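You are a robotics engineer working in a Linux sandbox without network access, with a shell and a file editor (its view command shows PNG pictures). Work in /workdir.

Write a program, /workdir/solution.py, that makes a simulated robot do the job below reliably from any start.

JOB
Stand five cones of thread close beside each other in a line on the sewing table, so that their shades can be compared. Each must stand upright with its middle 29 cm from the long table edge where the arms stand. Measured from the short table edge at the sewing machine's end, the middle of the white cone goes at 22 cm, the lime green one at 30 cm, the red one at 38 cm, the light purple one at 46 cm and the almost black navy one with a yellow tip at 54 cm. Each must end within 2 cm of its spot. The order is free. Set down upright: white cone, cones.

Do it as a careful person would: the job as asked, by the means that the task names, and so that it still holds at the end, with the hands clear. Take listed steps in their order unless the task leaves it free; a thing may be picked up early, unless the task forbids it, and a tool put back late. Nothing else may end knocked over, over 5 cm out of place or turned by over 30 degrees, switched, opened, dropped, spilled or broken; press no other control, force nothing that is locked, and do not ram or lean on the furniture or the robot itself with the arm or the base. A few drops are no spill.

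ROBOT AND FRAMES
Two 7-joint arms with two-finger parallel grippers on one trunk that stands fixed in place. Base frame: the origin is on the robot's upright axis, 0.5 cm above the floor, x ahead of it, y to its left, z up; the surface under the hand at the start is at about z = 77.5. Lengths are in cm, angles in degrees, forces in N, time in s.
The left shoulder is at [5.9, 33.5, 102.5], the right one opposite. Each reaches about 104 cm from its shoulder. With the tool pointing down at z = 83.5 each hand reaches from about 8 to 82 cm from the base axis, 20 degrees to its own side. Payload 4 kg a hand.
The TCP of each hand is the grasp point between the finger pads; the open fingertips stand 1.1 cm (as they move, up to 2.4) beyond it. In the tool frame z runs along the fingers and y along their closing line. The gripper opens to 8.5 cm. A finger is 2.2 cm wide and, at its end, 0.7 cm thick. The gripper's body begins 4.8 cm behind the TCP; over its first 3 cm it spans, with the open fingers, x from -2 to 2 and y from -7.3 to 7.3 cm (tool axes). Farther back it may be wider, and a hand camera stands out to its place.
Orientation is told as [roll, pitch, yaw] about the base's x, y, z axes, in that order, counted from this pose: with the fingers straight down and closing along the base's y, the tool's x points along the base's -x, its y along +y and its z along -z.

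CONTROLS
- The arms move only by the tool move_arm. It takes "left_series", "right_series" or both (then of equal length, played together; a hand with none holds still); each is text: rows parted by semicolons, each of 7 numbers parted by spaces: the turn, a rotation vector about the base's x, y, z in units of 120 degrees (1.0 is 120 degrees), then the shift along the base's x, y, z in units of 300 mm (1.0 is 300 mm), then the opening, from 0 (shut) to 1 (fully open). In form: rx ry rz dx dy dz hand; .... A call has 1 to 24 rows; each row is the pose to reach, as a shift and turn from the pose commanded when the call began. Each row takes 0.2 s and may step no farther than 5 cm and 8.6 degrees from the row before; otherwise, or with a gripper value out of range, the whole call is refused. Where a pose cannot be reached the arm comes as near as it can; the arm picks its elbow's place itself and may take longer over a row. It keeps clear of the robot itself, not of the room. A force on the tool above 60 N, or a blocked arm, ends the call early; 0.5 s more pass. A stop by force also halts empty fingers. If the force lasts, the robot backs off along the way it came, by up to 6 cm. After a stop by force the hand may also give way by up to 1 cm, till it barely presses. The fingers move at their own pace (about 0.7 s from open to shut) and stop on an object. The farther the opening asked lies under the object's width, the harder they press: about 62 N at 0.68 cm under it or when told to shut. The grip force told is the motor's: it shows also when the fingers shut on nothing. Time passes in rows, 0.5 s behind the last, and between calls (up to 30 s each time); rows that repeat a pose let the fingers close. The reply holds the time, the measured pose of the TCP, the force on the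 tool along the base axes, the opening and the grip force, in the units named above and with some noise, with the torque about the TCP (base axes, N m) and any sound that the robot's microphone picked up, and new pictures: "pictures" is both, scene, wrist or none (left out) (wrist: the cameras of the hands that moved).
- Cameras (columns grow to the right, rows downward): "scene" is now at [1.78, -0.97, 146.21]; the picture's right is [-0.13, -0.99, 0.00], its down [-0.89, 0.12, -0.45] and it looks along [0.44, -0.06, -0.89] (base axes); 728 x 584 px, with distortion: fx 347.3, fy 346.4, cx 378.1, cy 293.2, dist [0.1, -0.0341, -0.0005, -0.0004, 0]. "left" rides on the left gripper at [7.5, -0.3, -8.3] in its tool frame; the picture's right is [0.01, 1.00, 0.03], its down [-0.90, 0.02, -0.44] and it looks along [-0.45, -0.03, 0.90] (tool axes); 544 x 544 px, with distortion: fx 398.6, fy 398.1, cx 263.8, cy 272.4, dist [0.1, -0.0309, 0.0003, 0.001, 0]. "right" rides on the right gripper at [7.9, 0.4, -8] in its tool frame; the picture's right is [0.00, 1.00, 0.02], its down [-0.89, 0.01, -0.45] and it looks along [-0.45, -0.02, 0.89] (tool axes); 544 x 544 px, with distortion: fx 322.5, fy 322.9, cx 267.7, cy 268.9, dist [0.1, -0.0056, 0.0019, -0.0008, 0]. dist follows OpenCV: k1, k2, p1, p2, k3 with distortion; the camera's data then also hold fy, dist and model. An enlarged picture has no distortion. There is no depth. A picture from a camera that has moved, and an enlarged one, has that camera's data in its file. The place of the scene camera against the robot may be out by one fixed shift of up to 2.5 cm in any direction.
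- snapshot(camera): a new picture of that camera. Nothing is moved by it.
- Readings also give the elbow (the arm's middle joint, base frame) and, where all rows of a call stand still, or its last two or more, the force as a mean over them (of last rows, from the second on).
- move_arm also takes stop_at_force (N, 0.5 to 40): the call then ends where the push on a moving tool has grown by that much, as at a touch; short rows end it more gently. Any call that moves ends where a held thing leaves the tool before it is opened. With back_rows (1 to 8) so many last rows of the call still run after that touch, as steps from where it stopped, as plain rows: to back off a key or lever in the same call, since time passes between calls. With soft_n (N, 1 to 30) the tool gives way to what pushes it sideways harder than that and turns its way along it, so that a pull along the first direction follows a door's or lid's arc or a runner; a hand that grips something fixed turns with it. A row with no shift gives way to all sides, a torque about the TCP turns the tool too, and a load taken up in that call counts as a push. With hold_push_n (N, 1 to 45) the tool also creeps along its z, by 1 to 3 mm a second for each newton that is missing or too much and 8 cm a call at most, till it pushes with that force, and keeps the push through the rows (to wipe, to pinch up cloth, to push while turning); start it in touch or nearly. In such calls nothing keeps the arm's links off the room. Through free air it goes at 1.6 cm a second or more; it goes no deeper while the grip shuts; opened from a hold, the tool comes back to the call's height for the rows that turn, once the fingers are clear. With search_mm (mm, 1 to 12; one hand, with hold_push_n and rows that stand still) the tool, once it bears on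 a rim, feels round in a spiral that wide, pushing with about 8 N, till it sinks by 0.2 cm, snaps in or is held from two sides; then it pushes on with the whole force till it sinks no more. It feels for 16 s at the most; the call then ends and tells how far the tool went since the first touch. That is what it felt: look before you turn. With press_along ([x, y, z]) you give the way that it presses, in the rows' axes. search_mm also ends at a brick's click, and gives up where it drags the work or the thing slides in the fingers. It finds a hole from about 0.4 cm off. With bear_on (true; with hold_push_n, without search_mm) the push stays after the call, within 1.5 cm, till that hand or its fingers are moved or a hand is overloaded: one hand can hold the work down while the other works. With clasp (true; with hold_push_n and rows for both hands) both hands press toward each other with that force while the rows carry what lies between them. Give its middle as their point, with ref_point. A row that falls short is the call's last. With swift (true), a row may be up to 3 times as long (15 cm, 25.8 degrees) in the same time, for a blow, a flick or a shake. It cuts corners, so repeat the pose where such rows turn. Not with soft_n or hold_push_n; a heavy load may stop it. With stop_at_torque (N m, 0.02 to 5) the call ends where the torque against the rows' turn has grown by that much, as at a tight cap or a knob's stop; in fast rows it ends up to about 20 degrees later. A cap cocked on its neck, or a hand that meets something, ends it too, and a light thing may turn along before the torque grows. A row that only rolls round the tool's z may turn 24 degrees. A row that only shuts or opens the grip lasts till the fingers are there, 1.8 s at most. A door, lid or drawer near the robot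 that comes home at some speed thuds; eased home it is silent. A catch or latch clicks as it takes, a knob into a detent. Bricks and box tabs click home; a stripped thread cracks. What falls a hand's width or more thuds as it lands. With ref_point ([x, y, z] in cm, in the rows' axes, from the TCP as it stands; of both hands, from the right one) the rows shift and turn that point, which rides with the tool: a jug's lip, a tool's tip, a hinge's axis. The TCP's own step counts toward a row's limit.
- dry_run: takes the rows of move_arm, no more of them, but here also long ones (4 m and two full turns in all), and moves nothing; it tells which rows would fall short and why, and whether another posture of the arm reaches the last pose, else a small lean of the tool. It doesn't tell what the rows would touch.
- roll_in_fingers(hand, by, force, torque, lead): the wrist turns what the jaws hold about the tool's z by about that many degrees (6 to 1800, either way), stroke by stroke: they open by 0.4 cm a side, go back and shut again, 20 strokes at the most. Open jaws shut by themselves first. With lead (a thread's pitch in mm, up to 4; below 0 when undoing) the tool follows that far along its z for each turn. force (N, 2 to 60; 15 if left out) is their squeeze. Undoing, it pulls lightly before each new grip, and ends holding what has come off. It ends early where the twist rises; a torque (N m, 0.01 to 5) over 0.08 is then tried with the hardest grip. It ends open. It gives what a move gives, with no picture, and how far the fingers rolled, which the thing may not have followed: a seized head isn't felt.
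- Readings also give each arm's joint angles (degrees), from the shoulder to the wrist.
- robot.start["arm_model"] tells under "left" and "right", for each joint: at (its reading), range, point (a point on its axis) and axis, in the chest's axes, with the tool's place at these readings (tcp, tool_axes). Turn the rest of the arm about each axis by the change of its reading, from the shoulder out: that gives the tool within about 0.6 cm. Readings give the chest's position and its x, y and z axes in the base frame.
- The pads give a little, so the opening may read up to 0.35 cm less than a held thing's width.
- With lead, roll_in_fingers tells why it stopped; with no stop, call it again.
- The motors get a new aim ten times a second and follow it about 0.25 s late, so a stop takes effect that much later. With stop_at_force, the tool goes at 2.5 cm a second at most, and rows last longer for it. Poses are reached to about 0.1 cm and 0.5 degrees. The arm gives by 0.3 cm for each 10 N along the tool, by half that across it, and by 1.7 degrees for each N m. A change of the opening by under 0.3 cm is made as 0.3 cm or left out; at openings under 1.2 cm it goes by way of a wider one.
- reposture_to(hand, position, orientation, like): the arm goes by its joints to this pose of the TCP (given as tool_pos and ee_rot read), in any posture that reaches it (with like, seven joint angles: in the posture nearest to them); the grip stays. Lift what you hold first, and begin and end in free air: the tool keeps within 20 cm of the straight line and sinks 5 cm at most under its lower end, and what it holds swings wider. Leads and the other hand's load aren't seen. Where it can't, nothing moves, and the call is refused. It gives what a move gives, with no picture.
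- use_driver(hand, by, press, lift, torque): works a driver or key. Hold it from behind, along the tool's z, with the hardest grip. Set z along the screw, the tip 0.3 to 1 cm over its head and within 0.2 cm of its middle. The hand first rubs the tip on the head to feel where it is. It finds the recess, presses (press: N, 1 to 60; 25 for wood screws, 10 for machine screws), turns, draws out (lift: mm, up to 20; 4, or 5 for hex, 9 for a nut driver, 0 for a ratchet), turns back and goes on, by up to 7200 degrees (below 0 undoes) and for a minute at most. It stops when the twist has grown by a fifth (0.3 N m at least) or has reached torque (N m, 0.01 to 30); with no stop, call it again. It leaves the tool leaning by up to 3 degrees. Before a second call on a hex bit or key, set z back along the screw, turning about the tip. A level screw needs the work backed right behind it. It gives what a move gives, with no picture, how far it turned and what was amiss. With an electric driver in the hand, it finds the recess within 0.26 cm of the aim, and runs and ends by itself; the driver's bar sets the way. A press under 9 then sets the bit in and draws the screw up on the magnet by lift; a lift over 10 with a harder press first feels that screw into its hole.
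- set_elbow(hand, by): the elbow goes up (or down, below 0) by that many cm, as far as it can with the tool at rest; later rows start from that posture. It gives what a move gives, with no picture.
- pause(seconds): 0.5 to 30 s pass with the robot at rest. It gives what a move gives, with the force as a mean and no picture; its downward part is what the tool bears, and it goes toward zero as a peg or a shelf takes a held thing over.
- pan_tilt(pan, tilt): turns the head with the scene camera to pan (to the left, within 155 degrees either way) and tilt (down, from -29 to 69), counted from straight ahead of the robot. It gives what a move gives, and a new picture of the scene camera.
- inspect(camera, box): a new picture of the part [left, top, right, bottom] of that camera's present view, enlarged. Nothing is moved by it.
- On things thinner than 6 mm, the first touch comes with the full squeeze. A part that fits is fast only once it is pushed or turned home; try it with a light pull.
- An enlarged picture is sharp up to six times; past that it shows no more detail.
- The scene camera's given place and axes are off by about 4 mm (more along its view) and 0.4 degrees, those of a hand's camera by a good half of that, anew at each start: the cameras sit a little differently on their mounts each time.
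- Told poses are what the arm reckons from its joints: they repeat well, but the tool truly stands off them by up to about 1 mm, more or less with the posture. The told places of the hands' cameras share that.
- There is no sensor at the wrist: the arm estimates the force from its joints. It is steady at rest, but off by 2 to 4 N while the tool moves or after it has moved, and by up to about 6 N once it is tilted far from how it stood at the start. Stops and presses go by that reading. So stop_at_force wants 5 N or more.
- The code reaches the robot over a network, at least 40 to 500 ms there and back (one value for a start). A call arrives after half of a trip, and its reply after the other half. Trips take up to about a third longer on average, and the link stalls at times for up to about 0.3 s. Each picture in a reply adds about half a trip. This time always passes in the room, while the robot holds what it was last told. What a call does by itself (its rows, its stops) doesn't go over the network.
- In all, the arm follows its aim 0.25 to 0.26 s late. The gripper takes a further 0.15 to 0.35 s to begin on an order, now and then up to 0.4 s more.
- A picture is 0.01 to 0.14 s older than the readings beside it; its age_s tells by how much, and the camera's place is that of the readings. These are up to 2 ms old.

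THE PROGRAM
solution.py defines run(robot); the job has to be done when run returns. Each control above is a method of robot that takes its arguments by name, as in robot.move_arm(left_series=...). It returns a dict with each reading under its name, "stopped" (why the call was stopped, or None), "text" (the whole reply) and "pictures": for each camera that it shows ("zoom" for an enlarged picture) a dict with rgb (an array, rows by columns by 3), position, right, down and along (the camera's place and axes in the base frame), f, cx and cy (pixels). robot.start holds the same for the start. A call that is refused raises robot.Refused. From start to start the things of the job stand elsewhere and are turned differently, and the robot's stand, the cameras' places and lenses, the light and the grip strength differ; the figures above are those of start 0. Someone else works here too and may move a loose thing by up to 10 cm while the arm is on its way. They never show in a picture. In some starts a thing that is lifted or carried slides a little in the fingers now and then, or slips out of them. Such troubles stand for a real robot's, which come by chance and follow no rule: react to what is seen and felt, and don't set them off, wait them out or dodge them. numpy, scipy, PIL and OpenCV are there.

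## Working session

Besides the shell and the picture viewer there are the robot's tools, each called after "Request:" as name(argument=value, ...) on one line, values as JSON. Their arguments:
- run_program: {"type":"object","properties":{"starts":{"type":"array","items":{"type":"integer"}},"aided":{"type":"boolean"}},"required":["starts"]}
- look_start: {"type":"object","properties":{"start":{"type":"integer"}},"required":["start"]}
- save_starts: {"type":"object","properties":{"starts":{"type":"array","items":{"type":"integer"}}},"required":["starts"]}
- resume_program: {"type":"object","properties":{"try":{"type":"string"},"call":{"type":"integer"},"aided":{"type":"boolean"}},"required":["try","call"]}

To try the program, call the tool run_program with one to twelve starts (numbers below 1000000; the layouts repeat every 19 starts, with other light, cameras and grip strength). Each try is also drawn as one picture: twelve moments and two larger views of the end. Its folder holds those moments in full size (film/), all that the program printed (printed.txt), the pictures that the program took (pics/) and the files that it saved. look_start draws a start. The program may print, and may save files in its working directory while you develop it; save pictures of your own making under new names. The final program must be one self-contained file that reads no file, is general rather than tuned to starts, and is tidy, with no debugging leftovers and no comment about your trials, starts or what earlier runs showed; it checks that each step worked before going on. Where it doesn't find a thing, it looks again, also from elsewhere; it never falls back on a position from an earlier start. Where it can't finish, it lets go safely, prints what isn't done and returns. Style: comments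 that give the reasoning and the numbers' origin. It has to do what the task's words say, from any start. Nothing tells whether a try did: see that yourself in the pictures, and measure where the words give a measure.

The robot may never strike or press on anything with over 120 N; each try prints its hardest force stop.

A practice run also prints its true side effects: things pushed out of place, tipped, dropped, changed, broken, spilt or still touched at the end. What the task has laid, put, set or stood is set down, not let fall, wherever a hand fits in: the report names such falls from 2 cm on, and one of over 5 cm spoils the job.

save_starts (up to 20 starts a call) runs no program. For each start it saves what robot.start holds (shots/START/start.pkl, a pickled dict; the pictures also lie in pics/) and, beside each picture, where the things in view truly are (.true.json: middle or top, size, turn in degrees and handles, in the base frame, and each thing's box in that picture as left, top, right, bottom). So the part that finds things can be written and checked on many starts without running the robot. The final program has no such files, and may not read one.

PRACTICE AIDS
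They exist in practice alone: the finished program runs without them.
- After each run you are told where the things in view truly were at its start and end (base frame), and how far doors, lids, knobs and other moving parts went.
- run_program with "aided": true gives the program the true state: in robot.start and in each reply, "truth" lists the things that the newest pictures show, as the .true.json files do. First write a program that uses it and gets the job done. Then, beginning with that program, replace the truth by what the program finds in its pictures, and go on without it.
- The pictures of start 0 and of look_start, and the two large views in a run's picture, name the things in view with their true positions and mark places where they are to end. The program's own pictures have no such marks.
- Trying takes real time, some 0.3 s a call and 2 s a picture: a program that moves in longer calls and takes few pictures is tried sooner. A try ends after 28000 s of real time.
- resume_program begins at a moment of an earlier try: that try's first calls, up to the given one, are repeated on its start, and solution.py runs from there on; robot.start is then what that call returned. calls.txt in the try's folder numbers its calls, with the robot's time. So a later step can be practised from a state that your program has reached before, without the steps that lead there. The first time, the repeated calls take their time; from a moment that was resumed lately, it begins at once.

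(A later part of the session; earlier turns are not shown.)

Request:
run_program(starts=[50001,50102,50203,50304,50405,50506,50607,50708,50809,50910], aided=false)

```text
start 50001: the program ran to its end; ended at 249 s after 243 calls; force stops 0; side effects: none; picture: runs/016_start50001/film.png
truly, at the start (base frame, cm): cone of thread middle [43.2, 22.6, 83.9], turned 89.0 degrees; table behind the tape measure top [58.2, 0.3, 78.1], turned 89.0 degrees; cone of thread middle [42.7, -3.4, 83.8], turned 89.0 degrees; cone of thread middle [41.9, 9.6, 83.9], turned 89.0 degrees; cone of thread middle [50.9, -28.5, 83.9], turned 18.0 degrees; cone of thread middle [36.0, -22.0, 83.8], turned -58.0 degrees; black crepe offcut middle [63.5, -49.2, 78.2], its own corners [[74.2, -48.9, 78.2], [71.6, -42.6, 78.2], [59.5, -38.7, 78.2], [55.1, -62.1, 78.2]], 100% lying open; glitter sleeve piece middle [75.9, -40.8, 78.3], its own corners [[89.0, -67.4, 78.4], [87.7, -45.1, 78.2], [62.3, -22.8, 78.2], [60.7, -38.2, 78.4]], 100% lying open; lower satin facing middle [64.0, 28.0, 78.2], its own corners [[70.8, 19.4, 78.2], [71.1, 36.4, 78.2], [57.2, 36.7, 78.2], [56.8, 19.7, 78.2]], 100% lying open; upper satin facing middle [64.0, 28.2, 78.2], its own corners [[70.2, 19.9, 78.2], [70.5, 36.1, 78.2], [57.8, 36.4, 78.2], [57.4, 20.2, 78.2]], 100% lying open; lid middle [83.2, 8.4, 98.0], turned 89.0 degrees; glitter edged snippet middle [80.9, -32.8, 78.2], its own corners [[81.2, -35.8, 78.2], [83.5, -31.8, 78.2], [78.3, -32.0, 78.2], [79.3, -35.1, 78.1]], 100% lying open
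truly, at the end (base frame, cm): cone of thread middle [57.2, 16.6, 83.9], turned 89.0 degrees; table behind the tape measure top [58.2, 0.3, 78.1], turned 89.0 degrees; cone of thread middle [57.0, 8.6, 83.8], turned 89.0 degrees; cone of thread middle [56.9, 0.8, 83.9], turned 89.0 degrees; cone of thread middle [56.7, -7.4, 83.9], turned 18.0 degrees; cone of thread middle [56.5, -15.6, 83.8], turned -58.0 degrees
Done: the white cone stands 0.1 cm from its spot.
Done: the lime green cone stands 0.2 cm from its spot.
Done: the red cone stands 0.1 cm from its spot.
Done: the light purple cone stands 0.1 cm from its spot.
Done: the navy cone stands 0.4 cm from its spot.

start 50102: the program ran to its end; ended at 351 s after 258 calls; force stops 0; side effects: none; picture: runs/016_start50102/film.png
truly, at the start (base frame, cm): cone of thread middle [37.1, 21.9, 84.4], turned 86.0 degrees; table behind the tape measure top [51.2, -1.1, 78.6], turned 86.0 degrees; cone of thread middle [35.5, -4.1, 84.3], turned 86.0 degrees; cone of thread middle [35.3, 9.0, 84.4], turned 86.0 degrees; cone of thread middle [45.9, -20.4, 84.4], turned 175.0 degrees; cone of thread middle [23.4, -10.7, 84.3], turned -153.0 degrees; lid middle [76.4, 5.9, 98.5], turned 86.0 degrees; lower satin facing middle [58.2, 26.4, 78.6], its own corners [[64.5, 17.4, 78.6], [65.6, 34.4, 78.6], [51.7, 35.3, 78.6], [50.6, 18.4, 78.6]], 100% lying open; upper satin facing middle [58.1, 26.6, 78.7], its own corners [[64.0, 18.1, 78.7], [65.0, 34.2, 78.7], [52.3, 35.1, 78.7], [51.2, 18.9, 78.7]], 100% lying open; water bottle middle [76.4, 5.9, 88.8], turned 86.0 degrees; dark trimming middle [71.9, 6.2, 78.7], its own corners [[72.5, 5.1, 78.7], [72.2, 7.8, 78.7], [71.0, 6.8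, 78.7], [70.8, 5.5, 78.7]], 100% lying open; tape measure middle [70.3, -6.9, 79.2], its own corners [[88.2, -33.2, 78.9], [78.1, 1.3, 78.6], [77.9, 1.4, 80.5], [86.9, -34.6, 78.8]], 79% lying open; black crepe offcut middle [54.2, -50.7, 78.6], its own corners [[64.9, -50.9, 78.7], [62.6, -44.5, 78.6], [50.8, -40.0, 78.6], [45.4, -63.2, 78.6]], 100% lying open; glitter trimming middle [77.3, 11.5, 78.8], its own corners [[78.2, 8.7, 78.7], [80.5, 12.6, 78.6], [75.0, 13.8, 78.7], [74.6, 10.8, 78.6]], 100% lying open; glitter sleeve piece middle [67.0, -42.8, 78.8], its own corners [[78.9, -70.0, 78.9], [78.7, -47.7, 78.7], [54.2, -24.3, 78.7], [51.9, -39.7, 78.9]], 100% lying open
truly, at the end (base frame, cm): cone of thread middle [50.5, 15.3, 84.4], turned 86.0 degrees; table behind the tape measure top [51.2, -1.1, 78.6], turned 86.0 degrees; cone of thread middle [50.0, 7.3, 84.3], turned 87.0 degrees; cone of thread middle [49.4, -0.6, 84.4], turned 88.0 degrees; cone of thread middle [48.9, -8.8, 84.4], turned 175.0 degrees; cone of thread middle [48.3, -16.8, 84.3], turned -152.0 degrees; upper satin facing middle [58.1, 26.6, 78.7], its own corners [[64.0, 18.1, 78.7], [65.0, 34.2, 78.7], [52.3, 35.1, 78.7], [51.2, 18.9, 78.7]], 100% lying open; lower satin facing middle [58.2, 26.4, 78.6], its own corners [[64.5, 17.4, 78.6], [65.6, 34.4, 78.6], [51.7, 35.3, 78.6], [50.6, 18.4, 78.6]], 100% lying open
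Looking again: the red cone slipped in the fingers
Done: the white cone stands 0.4 cm from its spot.
Done: the lime green cone stands 0.4 cm from its spot.
Done: the red cone stands 0.5 cm from its spot.
Done: the light purple cone stands 0.4 cm from its spot.
Done: the navy cone stands 0.5 cm from its spot.

start 50203: the program ran to its end; ended at 240 s after 229 calls; force stops 0; side effects: none; picture: runs/016_start50203/film.png
truly, at the start (base frame, cm): cone of thread middle [36.4, 29.2, 82.9], turned 93.0 degrees; table behind the tape measure top [52.9, 8.0, 77.2], turned 93.0 degrees; cone of thread middle [37.6, 3.2, 82.8], turned 93.0 degrees; cone of thread middle [36.0, 16.2, 82.9], turned 93.0 degrees; cone of thread middle [44.8, -14.9, 82.9], turned -48.0 degrees; cone of thread middle [34.2, -7.1, 82.8], turned -33.0 degrees; upper satin facing middle [56.7, 36.2, 77.3], its own corners [[63.5, 28.4, 77.3], [62.6, 44.6, 77.3], [49.9, 44.0, 77.3], [50.7, 27.8, 77.3]], 100% lying open; lower satin facing middle [56.8, 36.0, 77.2], its own corners [[64.1, 27.9, 77.2], [63.2, 44.9, 77.2], [49.3, 44.2, 77.2], [50.2, 27.3, 77.2]], 100% lying open; lid middle [77.2, 17.8, 97.0], turned 93.0 degrees; water bottle middle [77.2, 17.8, 87.3], turned 93.0 degrees; dark trimming middle [72.7, 17.6, 77.2], its own corners [[73.4, 16.5, 77.2], [72.8, 19.2, 77.2], [71.7, 18.0, 77.2], [71.7, 16.8, 77.2]], 100% lying open; tape measure middle [72.6, 4.4, 77.7], its own corners [[93.3, -19.7, 77.5], [79.4, 13.4, 77.2], [79.1, 13.5, 79.1], [92.3, -21.3, 77.3]], 79% lying open; glitter trimming middle [77.5, 23.5, 77.3], its own corners [[78.7, 20.8, 77.2], [80.5, 24.8, 77.2], [74.9, 25.4, 77.2], [74.9, 22.5, 77.2]], 100% lying open
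truly, at the end (base frame, cm): cone of thread middle [50.6, 24.5, 82.9], turned 93.0 degrees; cone of thread middle [51.0, 16.6, 82.8], turned 93.0 degrees; cone of thread middle [51.5, 8.6, 82.9], turned 93.0 degrees; cone of thread middle [51.9, 0.2, 82.9], turned -48.0 degrees; cone of thread middle [52.2, -7.8, 82.8], turned -33.0 degrees; lid middle [77.2, 17.8, 97.0], turned 93.0 degrees; upper satin facing middle [56.7, 36.2, 77.3], its own corners [[63.5, 28.4, 77.3], [62.6, 44.6, 77.3], [49.9, 44.0, 77.3], [50.7, 27.8, 77.3]], 100% lying open; lower satin facing middle [56.8, 36.0, 77.2], its own corners [[64.1, 27.9, 77.2], [63.2, 44.9, 77.2], [49.3, 44.2, 77.2], [50.2, 27.3, 77.2]], 100% lying open
Done: the white cone stands 0.2 cm from its spot.
Done: the lime green cone stands 0.2 cm from its spot.
Done: the red cone stands 0.1 cm from its spot.
Done: the light purple cone stands 0.3 cm from its spot.
Done: the navy cone stands 0.4 cm from its spot.

start 50304: the program ran to its end; ended at 279 s after 219 calls; force stops 0; side effects: none; picture: runs/016_start50304/film.png
truly, at the start (base frame, cm): cone of thread middle [44.0, 31.0, 82.8], turned 92.0 degrees; table behind the tape measure top [60.2, 9.4, 77.1], turned 92.0 degrees; cone of thread middle [44.8, 5.0, 82.7], turned 92.0 degrees; cone of thread middle [43.4, 18.0, 82.8], turned 92.0 degrees; cone of thread middle [55.7, -4.7, 82.8], turned 135.0 degrees; cone of thread middle [43.2, -2.6, 82.7], turned -40.0 degrees; upper satin facing middle [64.5, 37.6, 77.2], its own corners [[71.2, 29.7, 77.2], [70.6, 45.9, 77.2], [57.9, 45.5, 77.2], [58.4, 29.3, 77.2]], 100% lying open; lower satin facing middle [64.6, 37.4, 77.1], its own corners [[71.7, 29.1, 77.1],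 [71.2, 46.1, 77.1], [57.3, 45.7, 77.1], [57.8, 28.7, 77.1]], 100% lying open; glitter sleeve piece middle [79.8, -30.7, 77.3], its own corners [[94.1, -56.6, 77.4], [91.8, -34.5, 77.2], [65.3, -13.5, 77.2], [64.5, -28.9, 77.3]], 100% lying open; black crepe offcut middle [67.8, -39.7, 77.1], its own corners [[78.4, -38.9, 77.1], [75.5, -32.8, 77.1], [63.3, -29.4, 77.1], [60.1, -53.0, 77.1]], 100% lying open; tape measure middle [79.7, 5.4, 77.6], its own corners [[100.0, -19.1, 77.4], [86.7, 14.3, 77.1], [86.5, 14.3, 79.0], [98.9, -20.7, 77.2]], 79% lying open; lid middle [84.6, 18.7, 96.9], turned 92.0 degrees; glitter edged snippet middle [84.4, -22.5, 77.1], its own corners [[84.8, -25.5, 77.1], [87.0, -21.4, 77.1], [81.8, -21.8, 77.1], [82.9, -24.8, 77.1]], 100% lying open; water bottle middle [84.6, 18.7, 87.2], turned 92.0 degrees
truly, at the end (base frame, cm): cone of thread middle [58.2, 25.4, 82.8], turned 91.0 degrees; table behind the tape measure top [60.2, 9.4, 77.1], turned 92.0 degrees; cone of thread middle [58.4, 17.7, 82.7], turned 92.0 degrees; cone of thread middle [58.6, 9.4, 82.8], turned 91.0 degrees; cone of thread middle [58.9, 1.4, 82.8], turned 134.0 degrees; cone of thread middle [59.1, -6.6, 82.7], turned -40.0 degrees
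Done: the white cone stands 0.2 cm from its spot.
Done: the lime green cone stands 0.7 cm from its spot.
Done: the red cone stands 0.4 cm from its spot.
Done: the light purple cone stands 0.3 cm from its spot.
Done: the navy cone stands 0.4 cm from its spot.

start 50405: the program ran to its end; ended at 273 s after 245 calls; force stops 0; side effects: none; picture: runs/016_start50405/film.png
truly, at the start (base frame, cm): cone of thread middle [42.2, 27.5, 84.5], turned 90.0 degrees; table behind the tape measure top [57.7, 5.5, 78.8], turned 90.0 degrees; cone of thread middle [42.2, 1.5, 84.4], turned 90.0 degrees; cone of thread middle [41.2, 14.5, 84.5], turned 90.0 degrees; cone of thread middle [51.2, -24.9, 84.5], turned -43.0 degrees; cone of thread middle [34.5, -11.5, 84.4], turned -2.0 degrees; lower satin facing middle [62.9, 33.4, 78.8], its own corners [[69.8, 24.9, 78.8], [69.7, 41.9, 78.8], [55.8, 41.9, 78.8], [55.9, 24.9, 78.8]], 100% lying open; upper satin facing middle [62.8, 33.5, 78.9], its own corners [[69.2, 25.4, 78.9], [69.2, 41.6, 78.9], [56.4, 41.6, 78.9], [56.4, 25.5, 78.9]], 100% lying open; lid middle [82.4, 14.1, 98.6], turned 90.0 degrees
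truly, at the end (base frame, cm): cone of thread middle [56.4, 21.9, 84.5], turned 90.0 degrees; table behind the tape measure top [57.7, 5.5, 78.8], turned 90.0 degrees; cone of thread middle [56.4, 13.8, 84.4], turned 90.0 degrees; cone of thread middle [56.4, 5.9, 84.5], turned 90.0 degrees; cone of thread middle [56.3, -1.4, 84.5], turned -44.0 degrees; cone of thread middle [56.3, -9.5, 84.4], turned -1.0 degrees; upper satin facing middle [62.8, 33.5, 78.9], its own corners [[69.2, 25.4, 78.9], [69.2, 41.6, 78.9], [56.4, 41.6, 78.9], [56.4, 25.5, 78.9]], 100% lying open; lower satin facing middle [62.9, 33.4, 78.8], its own corners [[69.8, 24.9, 78.8], [69.7, 41.9, 78.8], [55.8, 41.9, 78.8], [55.9, 24.9, 78.8]], 100% lying open
Done: the white cone stands 0.3 cm from its spot.
Done: the lime green cone stands 0.4 cm from its spot.
Done: the red cone stands 0.4 cm from its spot.
Done: the light purple cone stands 0.4 cm from its spot.
Done: the navy cone stands 0.3 cm from its spot.

start 50506: the program ran to its end; ended at 275 s after 273 calls; force stops 0; side effects: none; picture: runs/016_start50506/film.png
truly, at the start (base frame, cm): cone of thread middle [41.8, 24.0, 83.6], turned 84.0 degrees; table behind the tape measure top [54.7, 0.4, 77.8], turned 84.0 degrees; cone of thread middle [38.9, -1.9, 83.5], turned 84.0 degrees; cone of thread middle [39.3, 11.2, 83.6], turned 84.0 degrees; cone of thread middle [44.2, -32.0, 83.6], turned -98.0 degrees; cone of thread middle [38.6, -18.8, 83.5], turned 44.0 degrees; black crepe offcut middle [55.4, -49.4, 77.8], its own corners [[66.1, -50.0, 77.9], [64.1, -43.5, 77.8], [52.4, -38.5, 77.8], [45.9, -61.4, 77.8]], 100% lying open; glitter sleeve piece middle [68.5, -42.1, 78.0], its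 own corners [[79.2, -69.8, 78.1], [80.0, -47.5, 77.9], [56.6, -23.0, 77.9], [53.7, -38.2, 78.1]], 100% lying open; upper satin facing middle [63.0, 27.7, 77.9], its own corners [[68.4, 18.9, 77.9], [70.2, 35.0, 77.9], [57.5, 36.4, 77.9], [55.7, 20.3, 77.9]], 100% lying open; lower satin facing middle [63.0, 27.5, 77.8], its own corners [[68.9, 18.2, 77.8], [70.8, 35.2, 77.8], [57.0, 36.7, 77.8], [55.1, 19.8, 77.8]], 100% lying open; glitter edged snippet middle [74.3, -34.6, 77.9], its own corners [[74.3, -37.6, 77.8], [77.0, -33.9, 77.8], [71.8, -33.5, 77.8], [72.4, -36.7, 77.8]], 100% lying open; lid middle [80.3, 6.2, 97.7], turned 84.0 degrees; tape measure middle [73.5, -6.3, 78.4], its own corners [[90.1, -33.4, 78.1], [81.7, 1.5, 77.8], [81.5, 1.6, 79.7], [88.8, -34.8, 78.0]], 79% lying open
truly, at the end (base frame, cm): cone of thread middle [55.0, 16.8, 83.6], turned 84.0 degrees; table behind the tape measure top [54.7, 0.4, 77.8], turned 84.0 degrees; cone of thread middle [54.1, 8.4, 83.5], turned 80.0 degrees; cone of thread middle [53.3, 0.8, 83.6], turned 84.0 degrees; cone of thread middle [52.5, -6.4, 83.6], turned -98.0 degrees; cone of thread middle [51.7, -14.4, 83.5], turned 44.0 degrees; upper satin facing middle [63.0, 27.7, 77.9], its own corners [[68.4, 18.9, 77.9], [70.2, 35.0, 77.9], [57.5, 36.4, 77.9], [55.7, 20.3, 77.9]], 100% lying open; lower satin facing middle [63.0, 27.5, 77.8], its own corners [[68.9, 18.2, 77.8], [70.8, 35.2, 77.8], [57.0, 36.7, 77.8], [55.1, 19.8, 77.8]], 100% lying open
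Looking again: the white cone slipped in the fingers
Done: the white cone stands 0.3 cm from its spot.
Done: the lime green cone stands 0.2 cm from its spot.
Done: the red cone stands 0.5 cm from its spot.
Done: the light purple cone stands 0.1 cm from its spot.
Done: the navy cone stands 0.2 cm from its spot.

start 50607: the program ran to its end; ended at 306 s after 258 calls; force stops 0; side effects: none; picture: runs/016_start50607/film.png
truly, at the start (base frame, cm): cone of thread middle [41.0, 31.0, 84.7], turned 95.0 degrees; table behind the tape measure top [58.4, 10.5, 79.0], turned 95.0 degrees; cone of thread middle [43.3, 5.1, 84.6], turned 95.0 degrees; cone of thread middle [41.2, 18.0, 84.7], turned 95.0 degrees; cone of thread middle [55.6, -14.2, 84.7], turned 120.0 degrees; cone of thread middle [32.1, -6.3, 84.6], turned 35.0 degrees; upper satin facing middle [61.1, 38.8, 79.1], its own corners [[68.2, 31.3, 79.1], [66.7, 47.4, 79.1], [54.0, 46.3, 79.1], [55.4, 30.2, 79.1]], 100% lying open; lower satin facing middle [61.1, 38.6, 79.0], its own corners [[68.7, 30.8, 79.0], [67.2, 47.7, 79.0], [53.4, 46.5, 79.0], [54.9, 29.6, 79.0]], 100% lying open; lid middle [82.3, 21.2, 98.8], turned 95.0 degrees; water bottle middle [82.3, 21.2, 89.1], turned 95.0 degrees; dark trimming middle [77.8, 20.8, 79.0], its own corners [[78.5, 19.8, 79.0], [77.8, 22.4, 79.0], [76.7, 21.2, 79.0], [76.8, 20.0, 79.0]], 100% lying open; glitter trimming middle [82.3, 26.9, 79.1], its own corners [[83.6, 24.2, 79.0], [85.3, 28.4, 79.0], [79.6, 28.7, 79.0], [79.7, 25.8, 79.0]], 100% lying open; white paper slip middle [85.7, 37.0, 79.0], its own corners [[94.1, 33.2, 79.0], [91.8, 44.2, 79.0], [76.9, 41.9, 79.0], [80.1, 28.7, 79.2]], 100% lying open; phone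 middle [88.1, 44.6, 80.0], turned 96.0 degrees; phone wallet case middle [87.8, 45.4, 79.2], turned 96.0 degrees
truly, at the end (base frame, cm): cone of thread middle [55.6, 26.3, 84.7], turned 97.0 degrees; table behind the tape measure top [58.4, 10.5, 79.0], turned 95.0 degrees; cone of thread middle [56.3, 18.5, 84.6], turned 95.0 degrees; cone of thread middle [57.0, 10.4, 84.7], turned 95.0 degrees; cone of thread middle [57.8, 2.5, 84.7], turned 120.0 degrees; cone of thread middle [58.5, -5.6, 84.6], turned 35.0 degrees; upper satin facing middle [61.1, 38.8, 79.1], its own corners [[68.2, 31.3, 79.1], [66.7, 47.4, 79.1], [54.0, 46.3, 79.1], [55.4, 30.2, 79.1]], 100% lying open; lower satin facing middle [61.1, 38.6, 79.0], its own corners [[68.7, 30.8, 79.0], [67.2, 47.7, 79.0], [53.4, 46.5, 79.0], [54.9, 29.6, 79.0]], 100% lying open; lid middle [82.3, 21.2, 98.8], turned 95.0 degrees
Looking again: the white cone slipped in the fingers
Done: the white cone stands 0.1 cm from its spot.
Done: the lime green cone stands 0.1 cm from its spot.
Done: the red cone stands 0.2 cm from its spot.
Done: the light purple cone stands 0.3 cm from its spot.
Done: the navy cone stands 0.1 cm from its spot.

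start 50708: the program ran to its end; ended at 306 s after 241 calls; force stops 0; side effects: none; picture: runs/016_start50708/film.png
truly, at the start (base frame, cm): cone of thread middle [38.1, 18.6, 84.6], turned 87.0 degrees; table behind the tape measure top [52.6, -4.1, 78.9], turned 87.0 degrees; cone of thread middle [36.9, -7.4, 84.5], turned 87.0 degrees; cone of thread middle [36.5, 5.6, 84.6], turned 87.0 degrees; cone of thread middle [42.5, -36.7, 84.6], turned 165.0 degrees; cone of thread middle [31.7, -17.8, 84.5], turned -111.0 degrees; upper satin facing middle [59.0, 23.7, 79.0], its own corners [[65.1, 15.3, 79.0], [65.7, 31.4, 79.0], [53.0, 32.0, 79.0], [52.3, 15.9, 79.0]], 100% lying open; lower satin facing middle [59.1, 23.5, 78.9], its own corners [[65.6, 14.7, 78.9], [66.3, 31.7, 78.9], [52.4, 32.3, 78.9], [51.7, 15.3, 78.9]], 100% lying open; lid middle [77.7, 3.4, 98.7], turned 87.0 degrees; black crepe offcut middle [56.6, -53.7, 78.9], its own corners [[67.3, -53.6, 78.9], [64.8, -47.3, 78.9], [52.9, -43.1, 78.9], [47.9, -66.4, 78.9]], 100% lying open; glitter sleeve piece middle [69.2, -45.6, 79.0], its own corners [[81.6, -72.5, 79.2], [80.9, -50.2, 79.0], [56.0, -27.3, 79.0], [54.1, -42.7, 79.1]], 100% lying open; water bottle middle [77.7, 3.4, 89.0], turned 87.0 degrees; dark trimming middle [73.2, 3.6, 78.9], its own corners [[73.8, 2.4, 78.9], [73.4, 5.1, 78.9], [72.2, 4.1, 78.9], [72.1, 2.9, 78.9]], 100% lying open; glitter edged snippet middle [74.4, -37.7, 78.9], its own corners [[74.6, -40.7, 78.9], [77.1, -36.8, 78.9], [71.8, -36.8, 78.9], [72.7, -40.0, 78.9]], 100% lying open
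truly, at the end (base frame, cm): cone of thread middle [51.8, 12.3, 84.6], turned 87.0 degrees; table behind the tape measure top [52.6, -4.1, 78.9], turned 87.0 degrees; cone of thread middle [51.4, 4.4, 84.5], turned 87.0 degrees; cone of thread middle [51.1, -3.7, 84.6], turned 87.0 degrees; cone of thread middle [50.7, -11.6, 84.6], turned 164.0 degrees; cone of thread middle [50.4, -19.6, 84.5], turned -111.0 degrees; upper satin facing middle [59.0, 23.7, 79.0], its own corners [[65.1, 15.3, 79.0], [65.7, 31.4, 79.0], [53.0, 32.0, 79.0], [52.3, 15.9, 79.0]], 100% lying open; lower satin facing middle [59.1, 23.5, 78.9], its own corners [[65.6, 14.7, 78.9], [66.3, 31.7, 78.9], [52.4, 32.3, 78.9], [51.7, 15.3, 78.9]], 100% lying open
Done: the white cone stands 0.1 cm from its spot.
Done: the lime green cone stands 0.2 cm from its spot.
Done: the red cone stands 0.2 cm from its spot.
Done: the light purple cone stands 0.2 cm from its spot.
Done: the navy cone stands 0.1 cm from its spot.

start 50809: the program ran to its end; ended at 239 s after 241 calls; force stops 0; side effects: none; picture: runs/016_start50809/film.png
truly, at the start (base frame, cm): cone of thread middle [45.4, 22.1, 83.7], turned 86.0 degrees; table behind the tape measure top [59.4, -0.9, 78.0], turned 86.0 degrees; cone of thread middle [43.7, -3.9, 83.6], turned 86.0 degrees; cone of thread middle [43.6, 9.2, 83.7], turned 86.0 degrees; cone of thread middle [52.0, -27.2, 83.7], turned -122.0 degrees; cone of thread middle [38.2, -17.3, 83.6], turned 124.0 degrees; lower satin facing middle [66.5, 26.5, 78.0], its own corners [[72.8, 17.6, 78.0], [73.9, 34.6, 78.0], [60.0, 35.5, 78.0], [58.9, 18.6, 78.0]], 100% lying open; upper satin facing middle [66.4, 26.7, 78.1], its own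 corners [[72.3, 18.2, 78.1], [73.3, 34.4, 78.1], [60.6, 35.2, 78.1], [59.5, 19.1, 78.1]], 100% lying open; lid middle [84.7, 6.1, 97.8], turned 86.0 degrees; water bottle middle [84.7, 6.1, 88.1], turned 86.0 degrees; dark trimming middle [80.2, 6.4, 78.0], its own corners [[80.8, 5.2, 78.1], [80.4, 7.9, 78.0], [79.2, 6.9, 78.0], [79.1, 5.7, 78.1]], 100% lying open; glitter trimming middle [85.6, 11.7, 78.1], its own corners [[86.5, 8.9, 78.0], [88.8, 12.7, 78.0], [83.2, 13.9, 78.0], [82.9, 11.0, 78.0]], 100% lying open; tape measure middle [78.5, -6.8, 78.5], its own corners [[96.4, -33.1, 78.3], [86.3, 1.4, 78.0], [86.1, 1.5, 79.9], [95.2, -34.5, 78.1]], 79% lying open
truly, at the end (base frame, cm): cone of thread middle [59.2, 15.5, 83.7], turned 87.0 degrees; table behind the tape measure top [59.4, -0.9, 78.0], turned 86.0 degrees; cone of thread middle [58.7, 7.3, 83.6], turned 86.0 degrees; cone of thread middle [58.2, -0.7, 83.7], turned 86.0 degrees; cone of thread middle [57.6, -8.0, 83.7], turned -122.0 degrees; cone of thread middle [57.1, -16.0, 83.6], turned 124.0 degrees
Done: the white cone stands 0.3 cm from its spot.
Done: the lime green cone stands 0.5 cm from its spot.
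Done: the red cone stands 0.6 cm from its spot.
Done: the light purple cone stands 0.2 cm from its spot.
Done: the navy cone stands 0.2 cm from its spot.

start 50910: the program ran to its end; ended at 267 s after 247 calls; force stops 0; side effects: none; picture: runs/016_start50910/film.png
truly, at the start (base frame, cm): cone of thread middle [41.7, 21.1, 84.0], turned 87.0 degrees; table behind the tape measure top [55.8, -1.8, 78.3], turned 87.0 degrees; cone of thread middle [40.1, -4.8, 83.9], turned 87.0 degrees; cone of thread middle [39.9, 8.2, 84.0], turned 87.0 degrees; cone of thread middle [42.4, -34.8, 84.0], turned 71.0 degrees; cone of thread middle [30.6, -14.6, 83.9], turned 165.0 degrees; upper satin facing middle [62.7, 25.9, 78.4], its own corners [[68.5, 17.4, 78.4], [69.5, 33.6, 78.4], [56.7, 34.4, 78.4], [55.8, 18.2, 78.4]], 100% lying open; lower satin facing middle [62.7, 25.7, 78.3], its own corners [[69.1, 16.8, 78.3], [70.1, 33.8, 78.3], [56.2, 34.6, 78.3], [55.2, 17.7, 78.3]], 100% lying open; lid middle [81.0, 5.3, 98.1], turned 87.0 degrees
truly, at the end (base frame, cm): cone of thread middle [55.2, 14.3, 84.0], turned 87.0 degrees; table behind the tape measure top [55.8, -1.8, 78.3], turned 87.0 degrees; cone of thread middle [54.7, 6.3, 83.9], turned 87.0 degrees; cone of thread middle [54.2, -1.7, 84.0], turned 87.0 degrees; cone of thread middle [53.8, -8.6, 84.0], turned 71.0 degrees; cone of thread middle [53.3, -16.6, 83.9], turned 165.0 degrees; upper satin facing middle [62.7, 25.9, 78.4], its own corners [[68.5, 17.4, 78.4], [69.5, 33.6, 78.4], [56.7, 34.4, 78.4], [55.8, 18.2, 78.4]], 100% lying open; lower satin facing middle [62.7, 25.7, 78.3], its own corners [[69.1, 16.8, 78.3], [70.1, 33.8, 78.3], [56.2,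 34.6, 78.3], [55.2, 17.7, 78.3]], 100% lying open
Done: the white cone stands 0.2 cm from its spot.
Done: the lime green cone stands 0.4 cm from its spot.
Done: the red cone stands 0.4 cm from its spot.
Done: the light purple cone stands 0.5 cm from its spot.
Done: the navy cone stands 0.4 cm from its spot.
```

```bash
cd /workdir; ls; ls runs | tail -20; cmp solution.py dev/sol_v5.py && echo same; wc -l solution.py; ls runs/016_start50910; cat runs/016_start50910/printed.txt
```

```text
dev
pics
runs
shots
solution.py
start0
013_start12
013_start17
013_start4
014_start11
014_start2
014_start5
014_start7
015_start14
015_start16
015_start7
016_start50001
016_start50102
016_start50203
016_start50304
016_start50405
016_start50506
016_start50607
016_start50708
016_start50809
016_start50910
same
1073 solution.py
calls.txt
film
film.png
pics
printed.txt
solution.py
Done: the white cone stands 0.2 cm from its spot.
Done: the lime green cone stands 0.4 cm from its spot.
Done: the red cone stands 0.4 cm from its spot.
Done: the light purple cone stands 0.5 cm from its spot.
Done: the navy cone stands 0.4 cm from its spot.
```

```bash
cd /workdir; sed -n 1,400p solution.py
```

```text
"""Stand five cones of thread in a line on the sewing table.

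The hand cameras measure the table's height and its two edges, which fixes the five spots. Then, round by
round, the robot looks at all cones, takes one that is not on its spot, carries it low round the others and
sets it down by touch. A cone that lies is stood up on a free place first. Whatever goes wrong in a round, the
hand lets go and withdraws, and the next round starts from a fresh look; the last look is the final check.

Lengths are in cm and angles in degrees, in the base frame, unless a comment says otherwise.
"""
from collections import defaultdict, namedtuple
from itertools import product

import cv2
import numpy as np
from scipy.spatial.transform import Rotation

UP = np.array([0.0, 0.0, 1.0])

# The job: distances from the short edge at the sewing machine's end and from the long edge at the robot.
SPOT_ALONG = {"white": 22, "lime green": 30, "red": 38, "light purple": 46, "navy": 54}
SPOT_INWARD = 29
ON_SPOT = 0.8       # of the 2 cm allowed; the rest is kept for the cameras' error on cone and table edges
MAX_ROUNDS = 36     # five do when nothing goes wrong; each slip costs one more

# The cones' shape, measured on an enlarged side view. Heights count from the foot.
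LENGTH = 11.4
WIND_LOW, WIND_HIGH = 0.9, 9.7      # the straight part of the winding
R_LOW, R_HIGH = 2.18, 1.75          # its radius at both ends
TAPER = (R_LOW - R_HIGH) / (WIND_HIGH - WIND_LOW)
ROUNDING = 0.45                     # of the winding's shoulders
R_TIP, R_HOLE = 1.07, 0.65          # the bare tube at the tip, outside and inside
R_FOOT, R_BORE = 1.78, 1.4          # the same at the foot
LYING_HEIGHT = 1.95                 # of the middle of a cone that lies on its winding

# Measured colours, as mean and spread of logarithms relative to the table's colour:
# the winding's brightness, its red over green, its blue over green, and the tip's blue over green.
SHADES = {
    "white": ((-0.1, 0.0, -0.02, -0.05), (0.3, 0.06, 0.07, 0.2)),
    "lime green": ((-0.8, -0.22, -0.68, -0.05), (0.45, 0.12, 0.22, 0.2)),
    "red": ((-1.8, 1.6, 0.35, -0.05), (0.5, 0.4, 0.45, 0.25)),
    "light purple": ((-0.8, 0.06, 0.28, -0.05), (0.35, 0.08, 0.09, 0.2)),
    "navy": ((-2.0, -0.14, 0.28, -0.85), (0.55, 0.14, 0.2, 0.3)),
}
# A true cone's outline matches by 0.35 to 0.8, chance edges by up to 0.2. Lying cones are sought at so many
# more places and turns that chance gets further.
GOOD_MATCH, GOOD_LYING_MATCH = 0.27, 0.35

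SIDE = {"left": 1, "right": -1}
FULL_GAP = 8.5
WORK_GAP = 6.6      # 1.3 cm of room on each side of the winding, yet narrow enough between neighbours
HELD_GAP = (3.2, 4.5)   # what the winding measures between the pads, anywhere along it
GRIP_HEIGHT = 8.0   # of the TCP on a standing cone: the pads hold the winding, the tip stays 1.4 cm off the palm
BACK_OFF = 9.5      # along the tool from a grip: the fingertips are then 5 cm over a standing cone
CARRY_LIFT = 2.5    # over the cloth cuttings and a little sliding, yet no far fall should a cone slip
CHECK_STEP = 2.4    # carried between checks: a cone dragged so far by its top leans 15 degrees; it topples at 19
MAX_SLIDE = 0.7     # in the fingers, well short of the lift; after that the cone is set down and taken anew
FREE_HEIGHT = 28    # over the table: reposturing may sink 5 cm, and the bottle behind the line is 21 cm tall
CLEAR_DEPTH = 49    # from the long edge; beyond it stand the bottle and the machine, so nothing low goes there
CLEARANCE = 1.5     # wanted between what moves and other cones: twice the cameras' worst error
HAND_ROOM = 9.5     # half the open hand's 14.6 cm and a cone's radius: cones farther off never hinder a grip

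# A pose is (x, y, z, lean about x, lean about y, spin): the tool is spun about the vertical, then leaned.
# These are the left hand's; the right one's are mirrored. With a spin of 90 the last joint is far from its
# ends and the fingers close across the line. A lean of 27 makes the camera look straight down.
LOOK_POSE = (43, 31, 118, -35, 0, 90)       # sees a good half of the work and is out of the other hand's way
EDGE_POSE = (36, 35, 107, -24, 0, 90)       # near the corner, but with the camera inside it: no side face shows
SEARCH_POSES = ((52, 16, 116, -28, 0, 90), (34, 16, 116, -28, 0, 90),
                (50, 48, 116, -28, 0, 90), (45, 66, 112, -15, 0, 90))
POSTURE = (-36, 10, -15, 77, -30, 100, 108)     # either arm's joints at the look pose, elbow up, by the arm model

Cone = namedtuple("Cone", "middle axis match")
Plan = namedtuple("Plan", "colour arm grip rest goal")


class Mishap(Exception):
    """A step didn't go as planned."""


def unit(v):
    return v / (np.linalg.norm(v, axis=-1, keepdims=True) + 1e-9)


def apart(a, b):
    """Distance as seen from above."""
    return np.linalg.norm(a[..., :2] - b[..., :2], axis=-1)


def stands(cone):
    return cone.axis[2] > 0.9


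def standing_on(place):
    return Cone(place + UP * LENGTH / 2, UP, 0.0)


def radius_at(height):
    return R_LOW - TAPER * (height - WIND_LOW)


# ---------------------------------------------------------------------------------------------- pictures

class View:
    """A picture together with the geometry of the camera that took it."""

    def __init__(self, picture, shift=0.0):
        self.origin = np.asarray(picture["position"], float) + shift
        self.axes = np.array([picture[k] for k in ("right", "down", "along")], float)
        self.focal = np.array([picture["f"], picture.get("fy", picture["f"])])
        self.centre = np.array([picture["cx"], picture["cy"]])
        self.dist = np.asarray(picture.get("dist", np.zeros(5)), float)
        self.rgb = cv2.GaussianBlur(picture["rgb"].astype(np.float32), (0, 0), 0.6)
        self.size = np.array(self.rgb.shape[1::-1])
        # Logarithms make contrasts independent of the light; the offset tames the grain in the dark.
        self.log = np.log(self.rgb + 20)
        # The table is the largest pale area in every picture.
        pixels = self.rgb[::4, ::4].reshape(-1, 3)
        paleness = pixels.min(1)
        self.table_colour = np.median(pixels[paleness >= 0.6 * np.percentile(paleness, 90)], 0)
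        self._edges = {}

    def project(self, points):
        """Pixels of base-frame points; points far outside the lens's field land off the picture."""
        local = (points - self.origin) @ self.axes.T
        depth = np.maximum(local[..., 2], 1e-3)
        x, y = local[..., 0] / depth, local[..., 1] / depth
        k1, k2, p1, p2, k3 = self.dist
        r2 = np.minimum(x * x + y * y, 3.0)
        gain = 1 + r2 * (k1 + r2 * (k2 + r2 * k3))
        bent = np.stack([x * gain + 2 * p1 * x * y + p2 * (r2 + 2 * x * x),
                         y * gain + 2 * p2 * x * y + p1 * (r2 + 2 * y * y)], -1)
        return np.clip(bent * self.focal + self.centre, -1e4, 1e4)

    def rays(self, pixels):
        lens = np.array([[self.focal[0], 0, self.centre[0]], [0, self.focal[1], self.centre[1]], [0, 0, 1]])
        flat = cv2.undistortPoints(np.asarray(pixels, float).reshape(-1, 1, 2), lens, self.dist)[:, 0]
        return unit(np.c_[flat, np.ones(len(flat))] @ self.axes)

    def on_level(self, rays, z):
        """Where rays from the camera meet the level z."""
        return self.origin + rays * (z - self.origin[2]) / np.minimum(rays[..., 2:], -1e-3)

    def shows(self, pixels):
        return ((pixels >= 1) & (pixels <= self.size - 2)).all(-1)

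    def pixels_per_cm(self, point):
        return self.focal[0] / max((point - self.origin) @ self.axes[2], 1.0)

    def plan_view(self, image, z, step):
        """An image laid out on the level z, as far as the arms reach: points, values and where they are seen."""
        corners = self.on_level(self.rays(self.size * np.array([[0, 0], [0, 1], [1, 0], [1, 1]])), z)[:, :2]
        low = np.clip(corners.min(0), (5, -90), (75, 60))
        high = np.clip(corners.max(0), low + 5, (80, 65))
        x, y = np.meshgrid(np.arange(low[0], high[0], step), np.arange(low[1], high[1], step), indexing="ij")
        points = np.dstack([x, y, np.full_like(x, z)])
        pixels = self.project(points)
        return points, sample(image, pixels), self.shows(pixels)

    def edges(self, blur):
        """Edge directions as doubled-angle vectors: near 1 long on the crest of any sharp edge, however faint,
        and near 0 in grain and soft shadows. So the white cone on the pale table counts like a dark one."""
        if blur not in self._edges:
            (gx, gy), (wide_x, wide_y) = (
                [cv2.Sobel(smooth, cv2.CV_32F, *d, scale=blur / 8) for d in ((1, 0), (0, 1))]
                for smooth in (cv2.GaussianBlur(self.log, (0, 0), s) for s in (blur, 3 * blur)))
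            xx, yy, xy = (gx * gx).sum(2), (gy * gy).sum(2), (gx * gy).sum(2)
            # A shadow's slope survives more blurring; a step's doesn't.
            sharp = np.maximum(np.sqrt(xx + yy) - np.sqrt((wide_x ** 2 + wide_y ** 2).sum(2)), 0)
            size = 2 * int(1.5 * blur) + 1
            crest = cv2.dilate(sharp, np.ones((size, size), np.uint8))
            grain = 6 * np.median(sharp) + 0.004    # most pixels lie on no edge, so the median tells the grain
            strength = sharp / np.hypot(crest, grain)
            self._edges[blur] = np.dstack([xx - yy, 2 * xy]) * (strength / (xx + yy + 1e-12))[..., None]
        return self._edges[blur]


def sample(image, pixels):
    """Values of an image at a 2-D array of pixels."""
    return cv2.remap(image, pixels.astype(np.float32), None, cv2.INTER_LINEAR, borderMode=cv2.BORDER_REPLICATE)


# ---------------------------------------------------------------------------------------------- finding cones

def facing_frame(eye, middle, axis):
    """For cones (N x 3 each): the foot, the directions toward the eye and sideways, the eye's height along
    the axis, and the angle (rad) round the axis at which the winding turns away from the eye."""
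    foot = middle - axis * LENGTH / 2
    height = ((eye - foot) * axis).sum(-1, keepdims=True)
    off = eye - foot - height * axis
    toward = unit(off + 1e-4 * np.cross(axis, [0.6, 0.8, 0.0]))     # defined also for an eye on the axis
    cosine = radius_at(height) / (np.linalg.norm(off, axis=-1, keepdims=True) + 1e-6)
    return foot, toward, np.cross(axis, toward), height, np.arccos(np.clip(cosine, -1, 1))


def outline(eye, middle, axis):
    """Points (N x P x 3), tangents and lengths of the edges that cones show to an eye."""
    foot, toward, side, height, limb = facing_frame(eye, middle, axis)
    rise = (unit(eye - middle) * axis).sum(-1, keepdims=True)
    foot, toward, side, axis = (v[:, None] for v in (foot, toward, side, axis))
    whole = np.ones_like(limb)
    parts = []

    def around(angle):
        return np.cos(angle)[..., None] * toward + np.sin(angle)[..., None] * side

    def add(points, tangents, length):
        parts.append((points, np.broadcast_to(tangents, points.shape),
                      np.broadcast_to(length / points.shape[1], points.shape[:2])))

    def flanks(heights, radii, length):
        for out in (around(limb), around(-limb)):
            add(foot + heights[:, None] * axis + radii[:, None] * out, axis - TAPER * out,
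                length * np.minimum(3 * np.sin(limb), 1))

    def shoulder(h, near):
        half = np.where(near, limb, np.pi - limb)
        out = around(np.where(near, 0, np.pi) + half * np.linspace(-0.9, 0.9, 10))
        core = foot + h * axis + (radius_at(h) - ROUNDING) * out
        sight = unit(eye - core)
        normal = unit(np.cross(np.cross(axis, out), sight))
        normal *= np.sign((normal * out).sum(-1, keepdims=True))
        add(core + ROUNDING * normal, np.cross(normal, sight), 2 * half * radius_at(h))

    def circle(h, r, near_half, far_half):
        for start, shown in ((0, near_half), (np.pi, far_half)):
            out = around(start + whole * np.linspace(-0.4, 0.4, 5) * np.pi)
            add(foot + h * axis + r * out, np.cross(axis, out), shown * np.pi * r)

    heights = np.linspace(WIND_LOW + 0.3, WIND_HIGH - 0.3, 12)
    flanks(heights, radius_at(heights), WIND_HIGH - WIND_LOW)
    flanks(np.array([LENGTH - 0.8, LENGTH - 0.3]), np.full(2, R_TIP), 1.0)
    shoulder(WIND_LOW, height > WIND_LOW)
    shoulder(WIND_HIGH, height < WIND_HIGH)
    # The tube's ends show their mouths only to an eye some 20 degrees past them; from above, the foot is hidden.
    tip_mouth, foot_mouth = rise > 0.35, rise < -0.35
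    circle(LENGTH - 0.1, R_TIP, whole, tip_mouth)
    circle(LENGTH - 0.1, R_HOLE, tip_mouth, tip_mouth)
    circle(0.0, R_FOOT, rise < 0.5, foot_mouth)
    circle(0.0, R_BORE, foot_mouth, foot_mouth)
    return [np.concatenate(p, 1) for p in zip(*parts)]


def match(view, middle, axis, blur):
    """How well the picture's edges follow the outlines of supposed cones: 1 all along, 0 by chance."""
    points, tangents, length = outline(view.origin, middle, axis)
    pixels = view.project(points)
    run = unit(view.project(points + 0.05 * tangents) - pixels)
    # A line counts by its foreshortened length, so one that is seen end-on counts for little.
    weight = length * np.linalg.norm(np.cross(tangents, unit(points - view.origin)), axis=-1)
    field = sample(view.edges(blur), pixels)
    agree = field[..., 0] * (run[..., 1] ** 2 - run[..., 0] ** 2) - field[..., 1] * 2 * run[..., 0] * run[..., 1]
    seen = weight * view.shows(pixels)
    # The tip of a cone in the hand may be off the picture; more than that counts against a pose.
    return (agree * seen).sum(1) / np.maximum(seen.sum(1), 0.8 * weight.sum(1) + 1e-9)


def fit(view, middle, axis, shifts, turns=()):
    """The best matching cone near a guess. shifts (cm) and turns (rotation vectors, rad) span the freedom and
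    its likely size. A shrinking random search that keeps several poses, lest it lock on a neighbouring edge."""
    moves = np.array([np.r_[s, 0, 0, 0] for s in shifts] + [np.r_[0, 0, 0, t] for t in turns])
    # The model is true to under a millimetre, so the edges are blurred by that much; at first by twice that.
    blur = float(np.clip(round(0.07 * view.pixels_per_cm(middle)), 1, 3))
    middles, axes, kept = middle[None], axis[None], 6
    rng = np.random.default_rng(0)
    for k in range(8):
        parent = np.arange(15 * len(moves) ** 2 + kept) % len(middles)
        step = 0.65 ** k * rng.normal(size=(len(parent), len(moves))) @ moves
        step[:kept] = 0
        middles, axes = middles[parent] + step[:, :3], unit(axes[parent] + np.cross(step[:, 3:], axes[parent]))
        scores = match(view, middles, axes, blur * (2 if k < 2 else 1))
        best = np.argsort(-scores)[:kept]
        middles, axes = middles[best], axes[best]
    return Cone(middles[0], axes[0], float(scores.max()))


def shade_features(view, cone):
    """The figures of SHADES for a cone in a picture."""
    foot, toward, side, _, _ = facing_frame(view.origin, cone.middle[None], cone.axis[None])
    rise = unit(view.origin - cone.middle) @ cone.axis

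    def colour(heights, radii, half_angle):
        angle = np.linspace(-half_angle, half_angle, 7)[:, None]
        out = np.cos(angle) * toward + np.sin(angle) * side
        points = foot + np.reshape(heights, (-1, 1, 1)) * cone.axis + np.reshape(radii, (-1, 1, 1)) * out
        ratios = (sample(view.rgb, view.project(points)) + 6) / (view.table_colour + 6)
        return np.median(np.log(ratios), (0, 1))

    heights = np.linspace(2.5, 8.5, 7)
    # From straight above only the winding's upper shoulder shows.
    body = colour(heights, radius_at(heights), 0.8) if rise < 0.975 else colour(WIND_HIGH + 0.3, [1.4, 1.6], 1.8)
    tip = colour(LENGTH, (R_TIP + R_HOLE) / 2, 2.7) if rise > 0.6 else colour(LENGTH - 0.5, R_TIP, 0.6)
    return np.array([body.mean(), body[0] - body[1], body[2] - body[1], tip[2] - tip[1]])


def name_cones(view, cones, least_match):
    """Of fitted cones, the best for each colour. One that is over five spreads from every shade is no cone."""
    named = {}
    for cone in cones:
        features = shade_features(view, cone)
        off = {colour: np.linalg.norm((features - mean) / spread) for colour, (mean, spread) in SHADES.items()}
        colour = min(off, key=off.get)
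        merit = cone.match - 0.03 * off[colour]
        if cone.match > least_match and off[colour] < 5 and merit > named.get(colour, (0,))[0]:
            named[colour] = merit, cone
    return {colour: cone for colour, (_, cone) in named.items()}


def standing_cones(view, table_z):
    """Standing cones by colour. Each shows a dark hole in a bright ring at the level of the tips."""
    step = 0.12
    # Red and green carry both the white and the yellow tubes.
    points, plan, seen = view.plan_view(view.log[..., :2].mean(2), table_z + LENGTH, step)
    fine, hole = (cv2.GaussianBlur(plan, (0, 0), blur / step) for blur in (0.08, 0.25))
    angles = np.arange(12) * np.pi / 6
    offsets = np.round((R_TIP + R_HOLE) / 2 / step * np.c_[np.cos(angles), np.sin(angles)]).astype(int)
    contrast = np.min([np.roll(fine, offset, (0, 1)) for offset in offsets], 0) - hole
    # Tips give a contrast of 0.6 to 1.9.
    peaks = (contrast > 0.4) & (contrast == cv2.dilate(contrast, np.ones((15, 15), np.uint8))) & seen
    tips = points[peaks][np.argsort(-contrast[peaks])[:10]]
    return name_cones(view, [fit(view, tip - UP * LENGTH / 2, UP, 0.12 * np.eye(3)[:2]) for tip in tips], GOOD_MATCH)


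def lying_axis(heading):
    """A cone lies on its winding, so its axis dips toward the tip by the taper."""
    return unit(unit(heading * [1, 1, 0]) - TAPER * UP)


def straight_edges(view):
    """Short pieces of the picture's straight edges, as pairs of pixels."""
    field = view.edges(2.0)
    trend = cv2.GaussianBlur(field, (0, 0), 5.0)
    # About 0.25 on the crest of a lone edge that keeps its direction, far less in grain and patterns.
    straight = (field * trend).sum(2)
    rows, columns = np.nonzero((straight > 0.04) & (straight == cv2.dilate(straight, np.ones((9, 9), np.uint8))))
    angle = np.arctan2(trend[rows, columns, 1], trend[rows, columns, 0]) / 2
    pixels, run = np.c_[columns, rows], np.c_[-np.sin(angle), np.cos(angle)]
    return np.stack([pixels - run, pixels + run], 1)


def lying_cones(view, table, known):
    """Lying cones by colour, away from the known things. Each straight edge is tried as a cone's flank."""
    lines = straight_edges(view)
    if not len(lines):
        return {}
    rays = view.rays(lines).reshape(-1, 2, 3)
    ends = view.on_level(rays, table.z + LYING_HEIGHT)
    keep = table.carries(ends.mean(1))
    if not keep.any():
        return {}
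    centre, run = ends[keep].mean(1), unit(ends[keep, 1] - ends[keep, 0])
    # The plane through the line and the camera touches the cone, whose axis is one radius off that plane.
    normal = unit(np.cross(rays[keep, 0], rays[keep, 1])) * [1, 1, 0]
    across = LYING_HEIGHT * normal / np.maximum((normal ** 2).sum(1, keepdims=True), 0.3)
    guesses = [(centre + side * across + slide * run, lying_axis(way * run - side * TAPER * unit(across)))
               for side in (-1, 1) for way in (-1, 1) for slide in np.arange(-3, 3.1, 0.75)]
    scores = np.concatenate([match(view, middles, axes, 2.0) for middles, axes in guesses])
    middles, axes = (np.concatenate(part) for part in zip(*guesses))
    for cone in known:
        # Seen from the side, a standing cone looks much like one that lies along its image on the table.
        for point in cone_spheres(cone)[:, :3]:
            scores[apart(middles, view.on_level(point - view.origin, table.z + LYING_HEIGHT)) < 2.2] = 0
    cones = []
    while len(cones) < 20 and scores.max() > 0.6 * GOOD_LYING_MATCH:
        middle, axis = middles[scores.argmax()], axes[scores.argmax()]
        cones.append(fit(view, middle, axis, [0.6 * axis * [1, 1, 0], 0.25 * np.cross(UP, axis)], [0.04 * UP]))
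        scores[(apart(middles, middle) < 2) & (axes @ axis > 0.8)] = 0
    return name_cones(view, [cone for cone in cones if table.carries(cone.middle)], GOOD_LYING_MATCH)


def consensus(cones):
    """Of several sightings of one cone, the mean of those that agree best. Their matches add up, so a chance
    likeness in one picture loses to what two pictures show."""
    groups = [[c for c in cones if apart(c.middle, cone.middle) < 2 and c.axis @ cone.axis > 0.9] for cone in cones]
    middles, axes, matches = zip(*max(groups, key=lambda group: sum(c.match for c in group)))
    return Cone(np.mean(middles, 0), unit(np.mean(axes, 0)), sum(matches))


def slide_in_fingers(before, now, cone):
    """How far an end of a cone, as it was held at the first picture, has moved by the second. The camera rides
    on the hand, so in a firm grip the cone's edges keep their pixels, however its shading changes."""
    # A cone taken lying, with its tip away from the camera, has that end at the picture's border.
    by_foot = not stands(cone) and cone.axis @ before.axes[1] > 0
    height, radius = (1, R_LOW) if by_foot else (LENGTH - 1, R_TIP)
    end = cone.middle + cone.axis * (height - LENGTH / 2)
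    centre, scale = before.project(end), before.pixels_per_cm(end)
    if not before.shows(centre):
        return 0.0
    low, high = (np.clip(centre + side * (radius + 0.2) * scale, 0, before.size).astype(int) for side in (-1, 1))
    likeness = cv2.matchTemplate(now.edges(3.0), before.edges(3.0)[low[1]:high[1], low[0]:high[0]], cv2.TM_CCORR)
    return np.linalg.norm(cv2.minMaxLoc(likeness)[3] - low) / scale


def tip_height(sightings):
    """The level at which the sight lines to each cone's tip meet. sightings: (view, cones by colour)."""
    levels = []
    for colour in SPOT_ALONG:
        lines = [(view.origin, unit(cones[colour].middle + UP * LENGTH / 2 - view.origin))
                 for view, cones in sightings if colour in cones]
        across = [np.eye(3) - np.outer(ray, ray) for _, ray in lines]
        # An eigenvalue of 0.015 stands for 10 degrees between two lines; less gives no depth.
        if len(lines) > 1 and np.linalg.eigvalsh(sum(across))[0] > 0.015:
```

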